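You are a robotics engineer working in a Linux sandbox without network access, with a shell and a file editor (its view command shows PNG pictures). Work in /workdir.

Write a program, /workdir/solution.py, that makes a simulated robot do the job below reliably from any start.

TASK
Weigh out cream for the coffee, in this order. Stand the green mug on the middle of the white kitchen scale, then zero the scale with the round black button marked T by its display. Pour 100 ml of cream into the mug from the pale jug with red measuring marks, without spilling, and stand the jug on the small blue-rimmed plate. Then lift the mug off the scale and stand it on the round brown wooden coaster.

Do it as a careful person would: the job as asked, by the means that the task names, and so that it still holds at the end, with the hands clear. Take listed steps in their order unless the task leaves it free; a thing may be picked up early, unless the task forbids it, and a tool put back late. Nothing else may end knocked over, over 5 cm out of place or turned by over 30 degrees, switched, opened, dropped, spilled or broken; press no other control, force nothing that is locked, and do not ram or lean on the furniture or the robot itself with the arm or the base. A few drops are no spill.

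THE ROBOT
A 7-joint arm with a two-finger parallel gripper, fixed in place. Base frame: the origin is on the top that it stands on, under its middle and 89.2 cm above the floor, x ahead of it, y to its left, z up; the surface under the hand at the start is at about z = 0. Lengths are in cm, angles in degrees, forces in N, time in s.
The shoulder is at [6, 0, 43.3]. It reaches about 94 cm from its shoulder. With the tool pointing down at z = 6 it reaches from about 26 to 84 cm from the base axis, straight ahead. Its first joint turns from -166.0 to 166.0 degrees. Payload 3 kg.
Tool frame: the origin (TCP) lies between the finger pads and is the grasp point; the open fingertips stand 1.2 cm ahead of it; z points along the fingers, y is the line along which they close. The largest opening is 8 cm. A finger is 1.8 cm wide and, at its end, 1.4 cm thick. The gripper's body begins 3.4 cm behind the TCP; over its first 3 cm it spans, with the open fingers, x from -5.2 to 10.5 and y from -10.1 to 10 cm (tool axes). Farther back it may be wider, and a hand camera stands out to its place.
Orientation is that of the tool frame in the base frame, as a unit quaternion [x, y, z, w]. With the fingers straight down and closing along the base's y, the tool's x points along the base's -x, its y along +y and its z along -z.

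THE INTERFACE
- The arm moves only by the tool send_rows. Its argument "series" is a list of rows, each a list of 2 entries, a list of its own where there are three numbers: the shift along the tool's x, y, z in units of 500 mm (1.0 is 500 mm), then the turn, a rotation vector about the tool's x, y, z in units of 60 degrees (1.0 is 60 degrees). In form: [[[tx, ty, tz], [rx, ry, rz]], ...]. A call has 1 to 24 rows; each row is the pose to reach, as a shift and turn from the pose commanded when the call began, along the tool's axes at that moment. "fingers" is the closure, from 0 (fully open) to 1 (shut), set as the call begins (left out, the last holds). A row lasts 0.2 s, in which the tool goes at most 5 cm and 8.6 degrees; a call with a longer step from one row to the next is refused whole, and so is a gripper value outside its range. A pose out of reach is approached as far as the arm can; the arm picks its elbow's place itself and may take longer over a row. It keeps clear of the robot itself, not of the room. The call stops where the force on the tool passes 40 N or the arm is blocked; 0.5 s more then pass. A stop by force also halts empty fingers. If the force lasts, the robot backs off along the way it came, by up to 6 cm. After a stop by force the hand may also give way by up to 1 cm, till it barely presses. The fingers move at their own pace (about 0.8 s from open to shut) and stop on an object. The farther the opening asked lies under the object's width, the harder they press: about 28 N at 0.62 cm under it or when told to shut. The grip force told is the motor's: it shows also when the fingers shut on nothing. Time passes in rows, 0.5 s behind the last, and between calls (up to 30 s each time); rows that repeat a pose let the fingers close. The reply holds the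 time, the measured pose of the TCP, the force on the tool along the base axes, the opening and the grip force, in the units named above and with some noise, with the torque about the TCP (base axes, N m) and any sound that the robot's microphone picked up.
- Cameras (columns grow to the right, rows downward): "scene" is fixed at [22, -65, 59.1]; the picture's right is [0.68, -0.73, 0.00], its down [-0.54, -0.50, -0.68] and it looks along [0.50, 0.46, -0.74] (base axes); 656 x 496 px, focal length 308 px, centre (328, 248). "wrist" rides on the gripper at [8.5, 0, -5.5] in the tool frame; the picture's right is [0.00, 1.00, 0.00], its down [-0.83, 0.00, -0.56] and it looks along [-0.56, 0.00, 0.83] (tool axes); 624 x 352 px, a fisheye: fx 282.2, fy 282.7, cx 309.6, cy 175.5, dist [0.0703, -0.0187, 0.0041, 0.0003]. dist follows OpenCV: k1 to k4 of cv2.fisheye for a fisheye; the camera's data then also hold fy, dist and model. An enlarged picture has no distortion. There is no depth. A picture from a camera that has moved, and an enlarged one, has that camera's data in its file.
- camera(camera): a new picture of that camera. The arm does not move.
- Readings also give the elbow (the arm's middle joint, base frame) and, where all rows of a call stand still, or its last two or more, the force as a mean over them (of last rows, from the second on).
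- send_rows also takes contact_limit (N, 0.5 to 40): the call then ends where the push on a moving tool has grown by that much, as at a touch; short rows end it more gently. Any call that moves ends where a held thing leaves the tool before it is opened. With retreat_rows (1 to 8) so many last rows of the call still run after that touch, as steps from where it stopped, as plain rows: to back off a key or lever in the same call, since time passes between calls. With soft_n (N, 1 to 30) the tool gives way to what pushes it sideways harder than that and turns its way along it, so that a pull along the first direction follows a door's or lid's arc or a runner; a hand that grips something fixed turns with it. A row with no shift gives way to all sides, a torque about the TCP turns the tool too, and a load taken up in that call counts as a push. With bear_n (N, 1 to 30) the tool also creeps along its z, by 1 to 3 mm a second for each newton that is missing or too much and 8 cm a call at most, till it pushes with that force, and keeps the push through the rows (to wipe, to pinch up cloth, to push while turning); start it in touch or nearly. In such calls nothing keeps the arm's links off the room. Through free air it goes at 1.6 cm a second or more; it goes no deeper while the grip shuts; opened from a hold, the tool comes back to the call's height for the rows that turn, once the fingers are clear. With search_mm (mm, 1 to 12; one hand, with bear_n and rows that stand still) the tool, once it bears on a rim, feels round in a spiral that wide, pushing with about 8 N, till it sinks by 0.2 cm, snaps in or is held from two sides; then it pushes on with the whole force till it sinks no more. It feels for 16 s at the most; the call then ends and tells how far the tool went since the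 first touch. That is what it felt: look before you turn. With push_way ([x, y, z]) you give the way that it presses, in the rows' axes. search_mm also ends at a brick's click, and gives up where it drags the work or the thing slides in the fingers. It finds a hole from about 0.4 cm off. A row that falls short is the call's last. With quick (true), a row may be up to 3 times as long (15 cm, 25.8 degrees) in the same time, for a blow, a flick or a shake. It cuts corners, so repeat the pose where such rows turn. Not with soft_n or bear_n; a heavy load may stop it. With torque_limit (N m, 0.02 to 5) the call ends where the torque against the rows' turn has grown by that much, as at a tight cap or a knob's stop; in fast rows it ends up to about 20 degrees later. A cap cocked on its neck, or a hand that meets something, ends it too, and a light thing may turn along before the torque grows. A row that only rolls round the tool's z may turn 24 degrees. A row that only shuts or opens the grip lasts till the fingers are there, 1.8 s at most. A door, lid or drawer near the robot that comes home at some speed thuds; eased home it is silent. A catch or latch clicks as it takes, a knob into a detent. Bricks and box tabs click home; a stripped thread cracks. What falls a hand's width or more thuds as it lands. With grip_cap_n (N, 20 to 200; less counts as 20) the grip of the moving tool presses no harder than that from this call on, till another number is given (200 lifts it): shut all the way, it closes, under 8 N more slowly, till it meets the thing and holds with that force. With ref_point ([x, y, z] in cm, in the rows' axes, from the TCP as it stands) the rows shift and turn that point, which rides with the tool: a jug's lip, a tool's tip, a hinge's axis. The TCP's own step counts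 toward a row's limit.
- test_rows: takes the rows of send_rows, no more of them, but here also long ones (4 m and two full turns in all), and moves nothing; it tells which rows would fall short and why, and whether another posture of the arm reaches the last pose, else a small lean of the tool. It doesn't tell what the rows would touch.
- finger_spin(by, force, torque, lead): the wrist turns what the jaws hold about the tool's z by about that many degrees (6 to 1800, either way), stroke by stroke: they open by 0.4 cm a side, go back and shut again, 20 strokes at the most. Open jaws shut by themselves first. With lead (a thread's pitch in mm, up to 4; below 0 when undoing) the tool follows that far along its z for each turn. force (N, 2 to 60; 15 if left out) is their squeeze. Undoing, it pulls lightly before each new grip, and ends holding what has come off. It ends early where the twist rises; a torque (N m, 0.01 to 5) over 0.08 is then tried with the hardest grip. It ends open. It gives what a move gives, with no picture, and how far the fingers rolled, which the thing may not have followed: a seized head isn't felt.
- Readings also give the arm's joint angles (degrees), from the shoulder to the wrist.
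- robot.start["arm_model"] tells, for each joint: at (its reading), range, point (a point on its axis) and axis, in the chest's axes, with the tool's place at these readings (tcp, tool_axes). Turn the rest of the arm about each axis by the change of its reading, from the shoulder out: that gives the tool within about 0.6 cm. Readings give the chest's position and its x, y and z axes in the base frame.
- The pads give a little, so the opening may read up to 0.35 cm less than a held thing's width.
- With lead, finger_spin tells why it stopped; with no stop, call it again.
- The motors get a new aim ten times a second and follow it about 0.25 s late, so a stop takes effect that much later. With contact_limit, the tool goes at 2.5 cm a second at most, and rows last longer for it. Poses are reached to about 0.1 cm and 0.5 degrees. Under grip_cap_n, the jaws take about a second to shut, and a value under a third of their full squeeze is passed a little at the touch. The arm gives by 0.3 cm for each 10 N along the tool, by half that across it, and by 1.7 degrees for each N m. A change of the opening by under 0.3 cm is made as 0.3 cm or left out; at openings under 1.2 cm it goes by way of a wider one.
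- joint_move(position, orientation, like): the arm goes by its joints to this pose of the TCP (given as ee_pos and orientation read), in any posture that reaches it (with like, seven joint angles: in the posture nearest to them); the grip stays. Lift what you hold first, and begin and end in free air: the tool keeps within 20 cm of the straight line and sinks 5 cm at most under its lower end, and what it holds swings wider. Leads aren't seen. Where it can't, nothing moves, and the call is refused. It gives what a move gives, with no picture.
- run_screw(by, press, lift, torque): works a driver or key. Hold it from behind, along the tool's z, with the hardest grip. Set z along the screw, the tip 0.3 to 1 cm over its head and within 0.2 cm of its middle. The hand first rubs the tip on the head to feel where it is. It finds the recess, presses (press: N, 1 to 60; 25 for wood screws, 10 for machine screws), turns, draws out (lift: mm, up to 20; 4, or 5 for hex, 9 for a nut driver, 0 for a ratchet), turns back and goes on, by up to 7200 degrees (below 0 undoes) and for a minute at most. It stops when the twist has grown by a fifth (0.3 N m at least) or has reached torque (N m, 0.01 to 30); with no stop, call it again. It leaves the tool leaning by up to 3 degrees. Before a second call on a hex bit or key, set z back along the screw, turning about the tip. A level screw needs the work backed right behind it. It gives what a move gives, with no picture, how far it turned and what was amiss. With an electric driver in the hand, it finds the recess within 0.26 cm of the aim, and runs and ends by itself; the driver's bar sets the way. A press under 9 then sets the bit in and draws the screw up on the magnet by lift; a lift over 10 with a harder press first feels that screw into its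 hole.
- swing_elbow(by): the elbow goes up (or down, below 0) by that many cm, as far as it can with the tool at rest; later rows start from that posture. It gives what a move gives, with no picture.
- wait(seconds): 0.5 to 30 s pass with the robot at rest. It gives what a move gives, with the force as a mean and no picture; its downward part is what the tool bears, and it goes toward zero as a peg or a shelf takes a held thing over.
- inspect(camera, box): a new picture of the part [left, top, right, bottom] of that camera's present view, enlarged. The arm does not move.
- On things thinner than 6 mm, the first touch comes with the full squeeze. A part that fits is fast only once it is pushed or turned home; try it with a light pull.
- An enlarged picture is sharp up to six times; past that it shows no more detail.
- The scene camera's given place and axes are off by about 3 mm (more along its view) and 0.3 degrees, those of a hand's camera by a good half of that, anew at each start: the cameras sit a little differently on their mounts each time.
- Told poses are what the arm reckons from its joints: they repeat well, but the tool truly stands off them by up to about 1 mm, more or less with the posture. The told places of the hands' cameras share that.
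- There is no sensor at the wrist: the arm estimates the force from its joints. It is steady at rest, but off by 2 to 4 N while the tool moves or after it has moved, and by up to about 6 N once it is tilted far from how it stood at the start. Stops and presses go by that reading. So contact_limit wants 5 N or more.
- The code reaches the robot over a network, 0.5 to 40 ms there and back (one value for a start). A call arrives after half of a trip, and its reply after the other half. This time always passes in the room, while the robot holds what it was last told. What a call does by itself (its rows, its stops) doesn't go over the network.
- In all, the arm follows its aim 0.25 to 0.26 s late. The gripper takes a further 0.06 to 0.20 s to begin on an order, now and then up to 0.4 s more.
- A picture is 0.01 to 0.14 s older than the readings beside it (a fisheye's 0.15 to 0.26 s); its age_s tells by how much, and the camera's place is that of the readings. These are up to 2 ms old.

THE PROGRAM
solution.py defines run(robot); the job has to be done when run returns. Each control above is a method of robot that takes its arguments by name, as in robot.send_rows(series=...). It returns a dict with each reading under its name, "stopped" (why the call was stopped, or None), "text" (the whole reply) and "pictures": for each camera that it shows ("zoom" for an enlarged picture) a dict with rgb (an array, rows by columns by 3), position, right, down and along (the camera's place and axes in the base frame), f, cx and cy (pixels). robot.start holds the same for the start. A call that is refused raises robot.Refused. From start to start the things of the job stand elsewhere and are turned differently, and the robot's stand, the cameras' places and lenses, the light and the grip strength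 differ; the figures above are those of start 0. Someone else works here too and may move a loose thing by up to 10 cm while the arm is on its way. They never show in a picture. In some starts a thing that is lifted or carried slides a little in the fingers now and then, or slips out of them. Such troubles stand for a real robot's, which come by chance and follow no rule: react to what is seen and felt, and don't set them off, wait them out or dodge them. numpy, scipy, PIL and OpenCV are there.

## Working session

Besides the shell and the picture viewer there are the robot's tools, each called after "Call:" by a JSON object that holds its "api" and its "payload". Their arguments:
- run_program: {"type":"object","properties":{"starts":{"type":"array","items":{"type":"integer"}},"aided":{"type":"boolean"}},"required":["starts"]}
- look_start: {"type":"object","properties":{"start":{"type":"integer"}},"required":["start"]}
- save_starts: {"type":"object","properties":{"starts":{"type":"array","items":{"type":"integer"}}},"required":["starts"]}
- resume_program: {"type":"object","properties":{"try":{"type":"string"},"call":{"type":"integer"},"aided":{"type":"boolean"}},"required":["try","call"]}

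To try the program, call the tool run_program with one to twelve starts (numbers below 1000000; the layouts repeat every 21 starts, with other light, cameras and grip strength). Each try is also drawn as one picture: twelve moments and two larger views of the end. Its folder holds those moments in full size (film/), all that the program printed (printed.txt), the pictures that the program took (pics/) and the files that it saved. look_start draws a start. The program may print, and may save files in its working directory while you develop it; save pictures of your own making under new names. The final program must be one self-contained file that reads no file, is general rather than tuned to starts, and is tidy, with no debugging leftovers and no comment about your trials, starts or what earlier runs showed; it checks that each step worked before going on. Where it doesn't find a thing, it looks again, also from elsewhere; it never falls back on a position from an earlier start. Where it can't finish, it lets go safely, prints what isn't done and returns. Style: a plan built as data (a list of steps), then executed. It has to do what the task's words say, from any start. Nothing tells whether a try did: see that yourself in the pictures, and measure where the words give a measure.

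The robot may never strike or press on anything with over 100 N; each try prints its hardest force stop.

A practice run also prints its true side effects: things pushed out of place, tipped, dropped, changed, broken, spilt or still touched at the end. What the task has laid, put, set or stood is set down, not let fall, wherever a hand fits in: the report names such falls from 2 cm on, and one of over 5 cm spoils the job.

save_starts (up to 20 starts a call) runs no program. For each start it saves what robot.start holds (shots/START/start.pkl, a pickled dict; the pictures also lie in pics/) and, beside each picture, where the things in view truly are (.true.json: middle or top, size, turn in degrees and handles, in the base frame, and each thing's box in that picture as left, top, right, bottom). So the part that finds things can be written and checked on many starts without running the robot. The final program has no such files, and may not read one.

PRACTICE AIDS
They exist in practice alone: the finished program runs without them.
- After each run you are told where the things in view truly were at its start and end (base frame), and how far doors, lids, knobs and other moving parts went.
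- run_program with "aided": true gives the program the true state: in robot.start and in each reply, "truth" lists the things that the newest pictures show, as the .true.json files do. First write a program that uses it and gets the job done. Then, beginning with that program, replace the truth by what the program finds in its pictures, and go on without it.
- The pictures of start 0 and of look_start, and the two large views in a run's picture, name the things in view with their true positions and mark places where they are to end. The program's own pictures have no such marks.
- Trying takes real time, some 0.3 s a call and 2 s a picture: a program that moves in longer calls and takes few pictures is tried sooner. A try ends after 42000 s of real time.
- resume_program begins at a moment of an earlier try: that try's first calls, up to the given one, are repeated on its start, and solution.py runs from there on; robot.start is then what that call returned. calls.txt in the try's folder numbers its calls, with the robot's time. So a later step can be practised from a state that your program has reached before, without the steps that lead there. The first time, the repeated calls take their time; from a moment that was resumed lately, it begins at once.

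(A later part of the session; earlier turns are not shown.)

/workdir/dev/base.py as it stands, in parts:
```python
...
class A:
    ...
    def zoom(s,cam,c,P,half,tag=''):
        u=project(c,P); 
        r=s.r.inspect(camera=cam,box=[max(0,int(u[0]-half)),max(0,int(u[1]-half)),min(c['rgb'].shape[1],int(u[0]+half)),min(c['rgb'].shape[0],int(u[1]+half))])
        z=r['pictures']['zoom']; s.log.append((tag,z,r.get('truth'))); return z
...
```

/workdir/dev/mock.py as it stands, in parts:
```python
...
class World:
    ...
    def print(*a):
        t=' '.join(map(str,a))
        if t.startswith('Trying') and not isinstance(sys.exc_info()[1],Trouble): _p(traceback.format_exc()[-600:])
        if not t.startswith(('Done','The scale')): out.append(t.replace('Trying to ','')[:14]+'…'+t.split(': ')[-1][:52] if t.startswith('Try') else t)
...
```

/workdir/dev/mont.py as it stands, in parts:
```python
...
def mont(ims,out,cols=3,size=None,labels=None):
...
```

Call:
{"api": "run_program", "payload": {"starts": [252,253,254,256,257,258,259,260,261,262,263,264]}}

```text
start 252: the program ran to its end; ended at 246 s after 203 calls; force stops 0; side effects: none; picture: runs/024_start252/film.png
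truly, at the start (base frame, cm): green mug middle [34.5, 0.9, 4.9], turned 5.0 degrees; kitchen scale pan top [46.2, -24.8, 1.8], turned -45.0 degrees; kitchen scale tare button middle [42.7, -36.1, 1.9], slid to -0.0 (shut 0.0, open 0.2); pitcher of cream middle [53.3, -47.1, 6.0], turned 9.0 degrees; used side plate middle [60.9, -68.4, 1.0], turned -137.0 degrees; birch coaster middle [25.2, -44.5, 0.4], turned 52.0 degrees; kitchen scale middle [44.9, -26.1, 0.9], turned -45.0 degrees
truly, at the end (base frame, cm): green mug middle [26.7, -44.0, 5.7], turned 20.0 degrees; kitchen scale pan top [46.2, -24.8, 1.8], turned -45.0 degrees; kitchen scale tare button middle [42.7, -36.1, 1.9], slid to -0.0 (shut 0.0, open 0.2); pitcher of cream middle [60.0, -67.6, 7.9], turned 154.0 degrees; used side plate middle [60.9, -68.4, 1.0], turned -137.0 degrees; birch coaster middle [25.2, -44.6, 0.4], turned 52.0 degrees
truly, parts that move: kitchen scale tare button slides from 0 (shut) to 2 (open) mm: -0 at the start, -0 to 1.1 on the way, -0 at the end
Done: find the things.
Done: stand the mug on the middle of the scale.
Done: zero the scale.
Trying to pour 100 ml of cream into the mug: a move was cut short (stopped in row 7: the held thing left the tool; the commanded pose is now the measured one).
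The scale shows 102 g of cream.
Done: pour 100 ml of cream into the mug.
Done: stand the jug on the plate.
Trying to stand the mug on the coaster: a move was cut short (stopped in row 10: the held thing left the tool; the commanded pose is now the measured one).
Done: stand the mug on the coaster.
Done: see that all is as it should be.

start 253: the program ran to its end; ended at 202 s after 160 calls; force stops 0; side effects: none; picture: runs/024_start253/film.png
truly, at the start (base frame, cm): green mug middle [30.5, 9.3, 4.9], turned -96.0 degrees; kitchen scale pan top [42.4, -13.9, 1.8], turned -45.0 degrees; kitchen scale tare button middle [38.9, -25.2, 1.9], slid to -0.0 (shut 0.0, open 0.2); pitcher of cream middle [50.8, -29.9, 6.0], turned -97.0 degrees; used side plate middle [55.4, -56.9, 1.0], turned 88.0 degrees; birch coaster middle [15.1, -22.8, 0.4], turned 22.0 degrees; kitchen scale middle [41.1, -15.2, 0.9], turned -45.0 degrees
truly, at the end (base frame, cm): green mug middle [15.0, -20.8, 5.7], turned 85.0 degrees; kitchen scale pan top [42.4, -13.9, 1.8], turned -45.0 degrees; kitchen scale tare button middle [38.9, -25.2, 1.9], slid to -0.0 (shut 0.0, open 0.2); pitcher of cream middle [55.4, -59.1, 7.9], turned -81.0 degrees; used side plate middle [55.4, -56.9, 1.0], turned 88.0 degrees; birch coaster middle [15.1, -22.8, 0.4], turned 22.0 degrees
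truly, parts that move: kitchen scale tare button slides from 0 (shut) to 2 (open) mm: -0 at the start, -0 to 1.5 on the way, -0 at the end
Done: find the things.
Done: stand the mug on the middle of the scale.
Done: zero the scale.
The scale shows 100 g of cream.
Done: pour 100 ml of cream into the mug.
Done: stand the jug on the plate.
Done: stand the mug on the coaster.
Done: see that all is as it should be.

start 254: the program ran to its end; ended at 221 s after 181 calls; force stops 0; side effects: none; picture: runs/024_start254/film.png
truly, at the start (base frame, cm): green mug middle [26.1, 29.2, 4.9], turned 148.0 degrees; kitchen scale pan top [56.0, 20.1, 1.8], turned 0.0 degrees; pitcher of cream middle [75.9, 32.8, 6.0], turned -97.0 degrees; used side plate middle [88.7, 5.6, 1.0], turned 90.0 degrees; birch coaster middle [21.2, 4.7, 0.4], turned -30.0 degrees
truly, at the end (base frame, cm): green mug middle [20.4, 6.1, 5.7], turned 103.0 degrees; kitchen scale pan top [56.0, 20.1, 1.8], turned 0.0 degrees; kitchen scale tare button middle [61.5, 9.7, 1.9], slid to -0.0 (shut 0.0, open 0.2); pitcher of cream middle [87.7, 5.0, 7.9], turned -111.0 degrees; used side plate middle [88.7, 5.6, 1.0], turned 90.0 degrees; birch coaster middle [21.2, 4.7, 0.4], turned -30.0 degrees
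truly, parts that move: kitchen scale tare button slides from 0 (shut) to 2 (open) mm: -0 at the start, -0 to 1.4 on the way, -0 at the end
Done: find the things.
Done: stand the mug on the middle of the scale.
Done: zero the scale.
The scale shows 103 g of cream.
Done: pour 100 ml of cream into the mug.
Done: stand the jug on the plate.
Done: stand the mug on the coaster.
Done: see that all is as it should be.

start 256: the program ran to its end; ended at 197 s after 165 calls; force stops 0; side effects: none; picture: runs/024_start256/film.png
truly, at the start (base frame, cm): green mug middle [30.0, 71.7, 4.9], turned 99.0 degrees; kitchen scale pan top [20.1, 52.3, 1.8], turned -90.0 degrees; kitchen scale tare button middle [9.7, 46.8, 1.9], slid to -0.0 (shut 0.0, open 0.2); pitcher of cream middle [27.8, 19.9, 6.0], turned 40.0 degrees; used side plate middle [1.1, 28.7, 1.0], turned 153.0 degrees; birch coaster middle [9.1, 84.0, 0.4], turned 121.0 degrees; kitchen scale middle [18.3, 52.3, 0.9], turned -90.0 degrees
truly, at the end (base frame, cm): green mug middle [11.0, 84.2, 5.7], turned 10.0 degrees; kitchen scale pan top [20.1, 52.3, 1.8], turned -90.0 degrees; kitchen scale tare button middle [9.7, 46.8, 1.9], slid to -0.0 (shut 0.0, open 0.2); pitcher of cream middle [0.7, 29.9, 7.9], turned 108.0 degrees; used side plate middle [1.1, 28.7, 1.0], turned 153.0 degrees; birch coaster middle [9.1, 84.0, 0.4], turned 121.0 degrees
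truly, parts that move: kitchen scale tare button slides from 0 (shut) to 2 (open) mm: -0 at the start, -0 to 1.2 on the way, -0 at the end
Done: find the things.
Done: stand the mug on the middle of the scale.
Done: zero the scale.
The scale shows 100 g of cream.
Done: pour 100 ml of cream into the mug.
Done: stand the jug on the plate.
Done: stand the mug on the coaster.
Done: see that all is as it should be.

start 257: the program ran to its end; ended at 192 s after 163 calls; force stops 0; side effects: none; picture: runs/024_start257/film.png
truly, at the start (base frame, cm): green mug middle [47.4, -8.7, 4.9], turned -179.0 degrees; kitchen scale pan top [52.3, -31.0, 1.8], turned -45.0 degrees; kitchen scale tare button middle [48.9, -42.2, 1.9], slid to -0.0 (shut 0.0, open 0.2); pitcher of cream middle [70.8, -55.6, 6.0], turned -4.0 degrees; used side plate middle [44.6, -58.7, 1.0], turned 42.0 degrees; birch coaster middle [28.8, -19.0, 0.4], turned 50.0 degrees; kitchen scale middle [51.1, -32.2, 0.9], turned -45.0 degrees
truly, at the end (base frame, cm): green mug middle [28.4, -17.4, 5.7], turned 95.0 degrees; kitchen scale pan top [52.3, -31.0, 1.8], turned -45.0 degrees; kitchen scale tare button middle [48.9, -42.2, 1.9], slid to -0.0 (shut 0.0, open 0.2); pitcher of cream middle [42.4, -60.2, 7.9], turned -148.0 degrees; used side plate middle [44.6, -58.7, 1.0], turned 42.0 degrees; birch coaster middle [28.8, -19.0, 0.4], turned 50.0 degrees
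truly, parts that move: kitchen scale tare button slides from 0 (shut) to 2 (open) mm: -0 at the start, -0 to 1.1 on the way, -0 at the end
Done: find the things.
Done: stand the mug on the middle of the scale.
Done: zero the scale.
The scale shows 102 g of cream.
Done: pour 100 ml of cream into the mug.
Done: stand the jug on the plate.
Done: stand the mug on the coaster.
Done: see that all is as it should be.

start 258: the program ran to its end; ended at 195 s after 167 calls; force stops 0; side effects: none; picture: runs/024_start258/film.png
truly, at the start (base frame, cm): green mug middle [34.0, -16.9, 4.9], turned 116.0 degrees; kitchen scale pan top [20.1, -38.5, 1.8], turned -90.0 degrees; kitchen scale tare button middle [9.7, -44.0, 1.9], slid to -0.0 (shut 0.0, open 0.2); pitcher of cream middle [23.1, -65.7, 6.0], turned 114.0 degrees; used side plate middle [4.8, -60.0, 1.0], turned 12.0 degrees; birch coaster middle [10.0, -20.0, 0.4], turned 74.0 degrees; kitchen scale middle [18.3, -38.5, 0.9], turned -90.0 degrees
truly, at the end (base frame, cm): green mug middle [10.8, -18.6, 5.7], turned 38.0 degrees; kitchen scale pan top [20.1, -38.5, 1.8], turned -90.0 degrees; kitchen scale tare button middle [9.7, -44.0, 1.9], slid to -0.0 (shut 0.0, open 0.2); pitcher of cream middle [2.3, -59.5, 7.9], turned 164.0 degrees; used side plate middle [4.8, -60.0, 1.0], turned 12.0 degrees; birch coaster middle [10.0, -20.0, 0.4], turned 74.0 degrees
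truly, parts that move: kitchen scale tare button slides from 0 (shut) to 2 (open) mm: -0 at the start, -0 to 1.3 on the way, -0 at the end
Done: find the things.
Done: stand the mug on the middle of the scale.
Done: zero the scale.
The scale shows 101 g of cream.
Done: pour 100 ml of cream into the mug.
Done: stand the jug on the plate.
Done: stand the mug on the coaster.
Done: see that all is as it should be.

start 259: the program ran to its end; ended at 190 s after 162 calls; force stops 0; side effects: none; picture: runs/024_start259/film.png
truly, at the start (base frame, cm): green mug middle [23.5, 16.8, 4.9], turned -157.0 degrees; kitchen scale pan top [52.8, 10.1, 1.8], turned 0.0 degrees; kitchen scale tare button middle [58.3, -0.3, 1.9], slid to -0.0 (shut 0.0, open 0.2); pitcher of cream middle [74.3, 14.2, 6.0], turned -156.0 degrees; used side plate middle [83.5, -11.6, 1.0], turned 8.0 degrees; birch coaster middle [32.4, -10.2, 0.4], turned -139.0 degrees
truly, at the end (base frame, cm): green mug middle [32.0, -8.8, 5.7], turned 134.0 degrees; kitchen scale pan top [52.8, 10.1, 1.8], turned 0.0 degrees; kitchen scale tare button middle [58.3, -0.3, 1.9], slid to -0.0 (shut 0.0, open 0.2); pitcher of cream middle [86.2, -12.2, 7.9], turned -15.0 degrees; used side plate middle [83.5, -11.6, 1.0], turned 8.0 degrees; birch coaster middle [32.4, -10.2, 0.4], turned -139.0 degrees
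truly, parts that move: kitchen scale tare button slides from 0 (shut) to 2 (open) mm: -0 at the start, -0 to 1 on the way, -0 at the end
Done: find the things.
Done: stand the mug on the middle of the scale.
Done: zero the scale.
The scale shows 100 g of cream.
Done: pour 100 ml of cream into the mug.
Done: stand the jug on the plate.
Done: stand the mug on the coaster.
Done: see that all is as it should be.

start 260: the program ran to its end; ended at 197 s after 165 calls; force stops 0; side effects: none; picture: runs/024_start260/film.png
truly, at the start (base frame, cm): green mug middle [13.3, 31.6, 4.9], turned 158.0 degrees; kitchen scale pan top [38.2, 27.0, 1.8], turned 45.0 degrees; kitchen scale tare button middle [49.4, 23.5, 1.9], slid to -0.0 (shut 0.0, open 0.2); pitcher of cream middle [48.0, 54.5, 6.0], turned 69.0 degrees; used side plate middle [74.0, 43.6, 1.0], turned 3.0 degrees; birch coaster middle [28.6, -0.6, 0.4], turned -137.0 degrees; kitchen scale middle [39.5, 25.7, 0.9], turned 45.0 degrees
truly, at the end (base frame, cm): green mug middle [26.6, 0.3, 5.7], turned 149.0 degrees; kitchen scale pan top [38.2, 27.0, 1.8], turned 45.0 degrees; kitchen scale tare button middle [49.4, 23.5, 1.9], slid to -0.0 (shut 0.0, open 0.2); pitcher of cream middle [71.8, 43.0, 7.9], turned -158.0 degrees; used side plate middle [74.0, 43.6, 1.0], turned 3.0 degrees; birch coaster middle [28.6, -0.6, 0.4], turned -137.0 degrees
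truly, parts that move: kitchen scale tare button slides from 0 (shut) to 2 (open) mm: -0 at the start, -0 to 1.3 on the way, -0 at the end
Done: find the things.
Done: stand the mug on the middle of the scale.
Done: zero the scale.
The scale shows 100 g of cream.
Done: pour 100 ml of cream into the mug.
Done: stand the jug on the plate.
Done: stand the mug on the coaster.
Done: see that all is as it should be.

start 261: the program ran to its end; ended at 200 s after 163 calls; force stops 0; side effects: none; picture: runs/024_start261/film.png
truly, at the start (base frame, cm): green mug middle [36.0, -5.9, 4.9], turned -4.0 degrees; kitchen scale pan top [57.4, -29.0, 1.8], turned -45.0 degrees; pitcher of cream middle [79.9, -35.1, 6.0], turned -101.0 degrees; used side plate middle [65.2, -58.2, 1.0], turned 64.0 degrees; birch coaster middle [32.3, -34.6, 0.4], turned 155.0 degrees
truly, at the end (base frame, cm): green mug middle [34.0, -34.2, 5.7], turned 16.0 degrees; kitchen scale pan top [57.4, -29.0, 1.8], turned -45.0 degrees; kitchen scale tare button middle [54.0, -40.2, 1.9], slid to -0.0 (shut 0.0, open 0.2); pitcher of cream middle [63.3, -59.2, 7.9], turned -145.0 degrees; used side plate middle [65.2, -58.2, 1.0], turned 64.0 degrees; birch coaster middle [32.3, -34.6, 0.4], turned 155.0 degrees; kitchen scale middle [56.2, -30.2, 0.9], turned -45.0 degrees
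truly, parts that move: kitchen scale tare button slides from 0 (shut) to 2 (open) mm: -0 at the start, -0 to 1.4 on the way, -0 at the end
Done: find the things.
Done: stand the mug on the middle of the scale.
Done: zero the scale.
The scale shows 100 g of cream.
Done: pour 100 ml of cream into the mug.
Done: stand the jug on the plate.
Done: stand the mug on the coaster.
Done: see that all is as it should be.

start 262: the program ran to its end; ended at 223 s after 174 calls; force stops 0; side effects: none; picture: runs/024_start262/film.png
truly, at the start (base frame, cm): green mug middle [32.5, -3.0, 4.9], turned -83.0 degrees; kitchen scale pan top [46.3, -24.9, 1.8], turned -45.0 degrees; kitchen scale tare button middle [42.9, -36.2, 1.9], slid to -0.0 (shut 0.0, open 0.2); pitcher of cream middle [76.8, -41.2, 6.0], turned -139.0 degrees; used side plate middle [52.3, -54.5, 1.0], turned 25.0 degrees; birch coaster middle [23.3, -17.0, 0.4], turned 111.0 degrees
truly, at the end (base frame, cm): green mug middle [24.6, -16.3, 5.7], turned 11.0 degrees; kitchen scale pan top [46.3, -24.9, 1.8], turned -45.0 degrees; kitchen scale tare button middle [42.9, -36.2, 1.9], slid to -0.0 (shut 0.0, open 0.2); pitcher of cream middle [54.5, -54.8, 7.9], turned -5.0 degrees; used side plate middle [52.3, -54.5, 1.0], turned 25.0 degrees; birch coaster middle [23.3, -17.0, 0.4], turned 111.0 degrees
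truly, parts that move: kitchen scale tare button slides from 0 (shut) to 2 (open) mm: -0 at the start, -0 to 1.1 on the way, -0 at the end
Done: find the things.
Done: stand the mug on the middle of the scale.
Done: zero the scale.
The scale shows 100 g of cream.
Done: pour 100 ml of cream into the mug.
Done: stand the jug on the plate.
Done: stand the mug on the coaster.
Done: see that all is as it should be.

start 263: the program ran to its end; ended at 252 s after 205 calls; force stops 0; side effects: none; picture: runs/024_start263/film.png
truly, at the start (base frame, cm): green mug middle [28.2, 26.8, 4.9], turned 101.0 degrees; kitchen scale pan top [46.5, 39.5, 1.8], turned 45.0 degrees; kitchen scale tare button middle [57.7, 36.1, 1.9], slid to -0.0 (shut 0.0, open 0.2); pitcher of cream middle [60.2, 64.2, 6.0], turned -148.0 degrees; used side plate middle [77.5, 33.8, 1.0], turned -38.0 degrees; birch coaster middle [57.3, 15.8, 0.4], turned -79.0 degrees; kitchen scale middle [47.7, 38.2, 0.9], turned 45.0 degrees
truly, at the end (base frame, cm): green mug middle [57.0, 17.5, 5.7], turned 108.0 degrees; kitchen scale pan top [46.5, 39.5, 1.8], turned 45.0 degrees; kitchen scale tare button middle [57.7, 36.1, 1.9], slid to -0.0 (shut 0.0, open 0.2); pitcher of cream middle [76.9, 35.9, 7.9], turned 122.0 degrees; used side plate middle [77.5, 33.8, 1.0], turned -38.0 degrees; birch coaster middle [57.3, 15.8, 0.4], turned -79.0 degrees; kitchen scale middle [47.7, 38.2, 0.9], turned 45.0 degrees
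truly, parts that move: kitchen scale tare button slides from 0 (shut) to 2 (open) mm: -0 at the start, -0 to 0.7 on the way, -0 at the end
Done: find the things.
Trying to stand the mug on the middle of the scale: a move was cut short (stopped in row 8: the held thing left the tool; the commanded pose is now the measured one).
Done: stand the mug on the middle of the scale.
Done: zero the scale.
Trying to pour 100 ml of cream into the mug: the jug has slid down in the fingers.
The scale shows 100 g of cream.
Done: pour 100 ml of cream into the mug.
Done: stand the jug on the plate.
Done: stand the mug on the coaster.
Done: see that all is as it should be.

start 264: the program ran to its end; ended at 199 s after 164 calls; force stops 0; side effects: none; picture: runs/024_start264/film.png
truly, at the start (base frame, cm): green mug middle [26.1, 30.6, 4.9], turned 119.0 degrees; kitchen scale pan top [50.3, 20.1, 1.8], turned 0.0 degrees; kitchen scale tare button middle [55.8, 9.7, 1.9], slid to -0.0 (shut 0.0, open 0.2); pitcher of cream middle [68.1, 32.0, 6.0], turned -35.0 degrees; used side plate middle [81.1, 4.3, 1.0], turned -135.0 degrees; birch coaster middle [23.1, 1.8, 0.4], turned 135.0 degrees; kitchen scale middle [50.3, 18.3, 0.9], turned 0.0 degrees
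truly, at the end (base frame, cm): green mug middle [21.8, 3.5, 5.7], turned 121.0 degrees; kitchen scale pan top [50.3, 20.1, 1.8], turned 0.0 degrees; kitchen scale tare button middle [55.8, 9.7, 1.9], slid to -0.0 (shut 0.0, open 0.2); pitcher of cream middle [82.6, 3.1, 7.9], turned -30.0 degrees; used side plate middle [81.1, 4.3, 1.0], turned -135.0 degrees; birch coaster middle [23.1, 1.8, 0.4], turned 135.0 degrees
truly, parts that move: kitchen scale tare button slides from 0 (shut) to 2 (open) mm: -0 at the start, -0 to 1.1 on the way, -0 at the end
Done: find the things.
Done: stand the mug on the middle of the scale.
Done: zero the scale.
The scale shows 101 g of cream.
Done: pour 100 ml of cream into the mug.
Done: stand the jug on the plate.
Done: stand the mug on the coaster.
Done: see that all is as it should be.
```

```bash
cd /workdir && cat dev/endcheck.py | head -30; cat dev/mont.py; ls runs/024_start252 runs/024_start252/film; ls runs/024_start252/pics | grep -c zoom; cat runs/024_start25{2,4}/printed.txt runs/024_start262/printed.txt | head -50
```

```text
import numpy as np
# start: mug(x,y,yaw), coaster, jug(x,y,yaw), plate
E={211:((15.2,-20.7,83),(15.1,-22.8),(55.4,-59.1,-81),(55.4,-56.9)),212:((19.8,6.1,115),(21.2,4.7),(87.9,3.7,-112),(88.7,5.6)),
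214:((10.8,84.4,15),(9.1,84.0),(0.9,30.5,102),(1.1,28.7)),215:((28.1,-17.4,90),(28.8,-19.0),(42.5,-60.2,-148),(44.6,-58.7)),
216:((11.6,-19.0,39),(10,-20),(2.0,-59.5,163),(4.8,-60)),218:((26.8,1.1,140),(28.6,-.6),(71.7,44.2,173),(74,43.6)),
219:((33,-34.8,13),(32.3,-34.6),(63.5,-58.8,-151),(65.2,-58.2)),220:((24.9,-16.6,7),(23.3,-17),(54.4,-55.5,-21),(52.3,-54.5)),
224:((24.8,2.8,123),(25.9,1.8),(94.3,8.3,56),(93,6.2)),229:((14.2,-17.4,13),(13.5,-16.4),(81.1,-8.9,109),(81.6,-11.3)),230:((52.5,-9.2,120),(53.5,-10.6),(81.8,6.7,78),(81,4.7))}
def foot(t,o): return np.array(t[:2])-o*np.array([np.cos(np.radians(t[2])),np.sin(np.radians(t[2]))])
for s,(m,c,j,p) in E.items(): print(s,'mug off %.1f'%np.linalg.norm(foot(m,1.75)-c),'jug off %.1f'%np.linalg.norm(foot(j,2.15)-p))
import sys,cv2,numpy as np
def mont(ims,out,cols=3,size=None,labels=None):
    if size is None: size=(max(i.shape[1] for i in ims),max(i.shape[0] for i in ims))
    g=[]
    for k,i in enumerate(ims):
        s=min(size[0]/i.shape[1],size[1]/i.shape[0]); i=cv2.resize(i,(int(i.shape[1]*s),int(i.shape[0]*s)),interpolation=cv2.INTER_AREA if s<1 else cv2.INTER_CUBIC)
        if i.ndim==2: i=np.dstack([i]*3)
        c=np.zeros((size[1],size[0],3),np.uint8); c[:i.shape[0],:i.shape[1]]=i
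        if labels: cv2.putText(c,str(labels[k]),(3,14),0,.5,(0,0,255),1,cv2.LINE_AA)
        g.append(c)
    while len(g)%cols: g.append(g[0]*0)
    cv2.imwrite(out,np.vstack([np.hstack(g[k:k+cols]) for k in range(0,len(g),cols)]))
if __name__=='__main__':
    out,cols,w,h=sys.argv[1],*map(int,sys.argv[2:5]); f=sys.argv[5:]
    mont([cv2.imread(x) for x in f],out,cols,(w,h),[x.split('/')[-1][:-4] for x in f])
runs/024_start252:
calls.txt
film
film.png
pics
printed.txt
solution.py

runs/024_start252/film:
00_0s.png
01_18s.png
02_38s.png
03_55s.png
04_85s.png
05_106s.png
06_122s.png
07_143s.png
08_168s.png
09_204s.png
10_230s.png
11_246s.png
60
Done: find the things.
Done: stand the mug on the middle of the scale.
Done: zero the scale.
Trying to pour 100 ml of cream into the mug: a move was cut short (stopped in row 7: the held thing left the tool; the commanded pose is now the measured one).
The scale shows 102 g of cream.
Done: pour 100 ml of cream into the mug.
Done: stand the jug on the plate.
Trying to stand the mug on the coaster: a move was cut short (stopped in row 10: the held thing left the tool; the commanded pose is now the measured one).
Done: stand the mug on the coaster.
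Done: see that all is as it should be.
Done: find the things.
Done: stand the mug on the middle of the scale.
Done: zero the scale.
The scale shows 103 g of cream.
Done: pour 100 ml of cream into the mug.
Done: stand the jug on the plate.
Done: stand the mug on the coaster.
Done: see that all is as it should be.
Done: find the things.
Done: stand the mug on the middle of the scale.
Done: zero the scale.
The scale shows 100 g of cream.
Done: pour 100 ml of cream into the mug.
Done: stand the jug on the plate.
Done: stand the mug on the coaster.
Done: see that all is as it should be.
```

```bash
cd /workdir && cat > dev/endcheck2.py <<'E'
import numpy as np,glob,cv2,sys
sys.path.insert(0,'/workdir/dev'); from mont import mont
E={252:((26.7,-44,20),(25.2,-44.6),(60,-67.6,154),(60.9,-68.4)),253:((15,-20.8,85),(15.1,-22.8),(55.4,-59.1,-81),(55.4,-56.9)),
254:((20.4,6.1,103),(21.2,4.7),(87.7,5,-111),(88.7,5.6)),256:((11,84.2,10),(9.1,84),(.7,29.9,108),(1.1,28.7)),
257:((28.4,-17.4,95),(28.8,-19),(42.4,-60.2,-148),(44.6,-58.7)),258:((10.8,-18.6,38),(10,-20),(2.3,-59.5,164),(4.8,-60)),
259:((32,-8.8,134),(32.4,-10.2),(86.2,-12.2,-15),(83.5,-11.6)),260:((26.6,.3,149),(28.6,-.6),(71.8,43,-158),(74,43.6)),
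261:((34,-34.2,16),(32.3,-34.6),(63.3,-59.2,-145),(65.2,-58.2)),262:((24.6,-16.3,11),(23.3,-17),(54.5,-54.8,-5),(52.3,-54.5)),
263:((57,17.5,108),(57.3,15.8),(76.9,35.9,122),(77.5,33.8)),264:((21.8,3.5,121),(23.1,1.8),(82.6,3.1,-30),(81.1,4.3))}
def foot(t,o): return np.array(t[:2])-o*np.array([np.cos(np.radians(t[2])),np.sin(np.radians(t[2]))])
for s,(m,c,j,p) in E.items(): print(s,'mug off %.1f'%np.linalg.norm(foot(m,1.75)-c),'jug off %.1f'%np.linalg.norm(foot(j,2.15)-p))
ims=[cv2.imread(sorted(glob.glob(f'/workdir/runs/024_start{s}/pics/*zoom.png'))[-1]) for s in E]
mont(ims,'/workdir/dev/m.png',6,(190,190),list(E))
ims=[cv2.imread(sorted(glob.glob(f'/workdir/runs/024_start{s}/film/*.png'))[-1]) for s in E]
print(ims[0].shape)
mont(ims,'/workdir/dev/m2.png',3,(520,390),list(E))
E
python3 dev/endcheck2.py
```

```text
252 mug off 0.1 jug off 1.0
253 mug off 0.4 jug off 0.3
254 mug off 0.5 jug off 1.4
256 mug off 0.2 jug off 0.9
257 mug off 0.3 jug off 0.5
258 mug off 0.7 jug off 0.4
259 mug off 0.8 jug off 0.6
260 mug off 0.5 jug off 0.3
261 mug off 0.1 jug off 0.3
262 mug off 0.6 jug off 0.1
263 mug off 0.2 jug off 0.6
264 mug off 0.4 jug off 0.4
(400, 640, 3)
```

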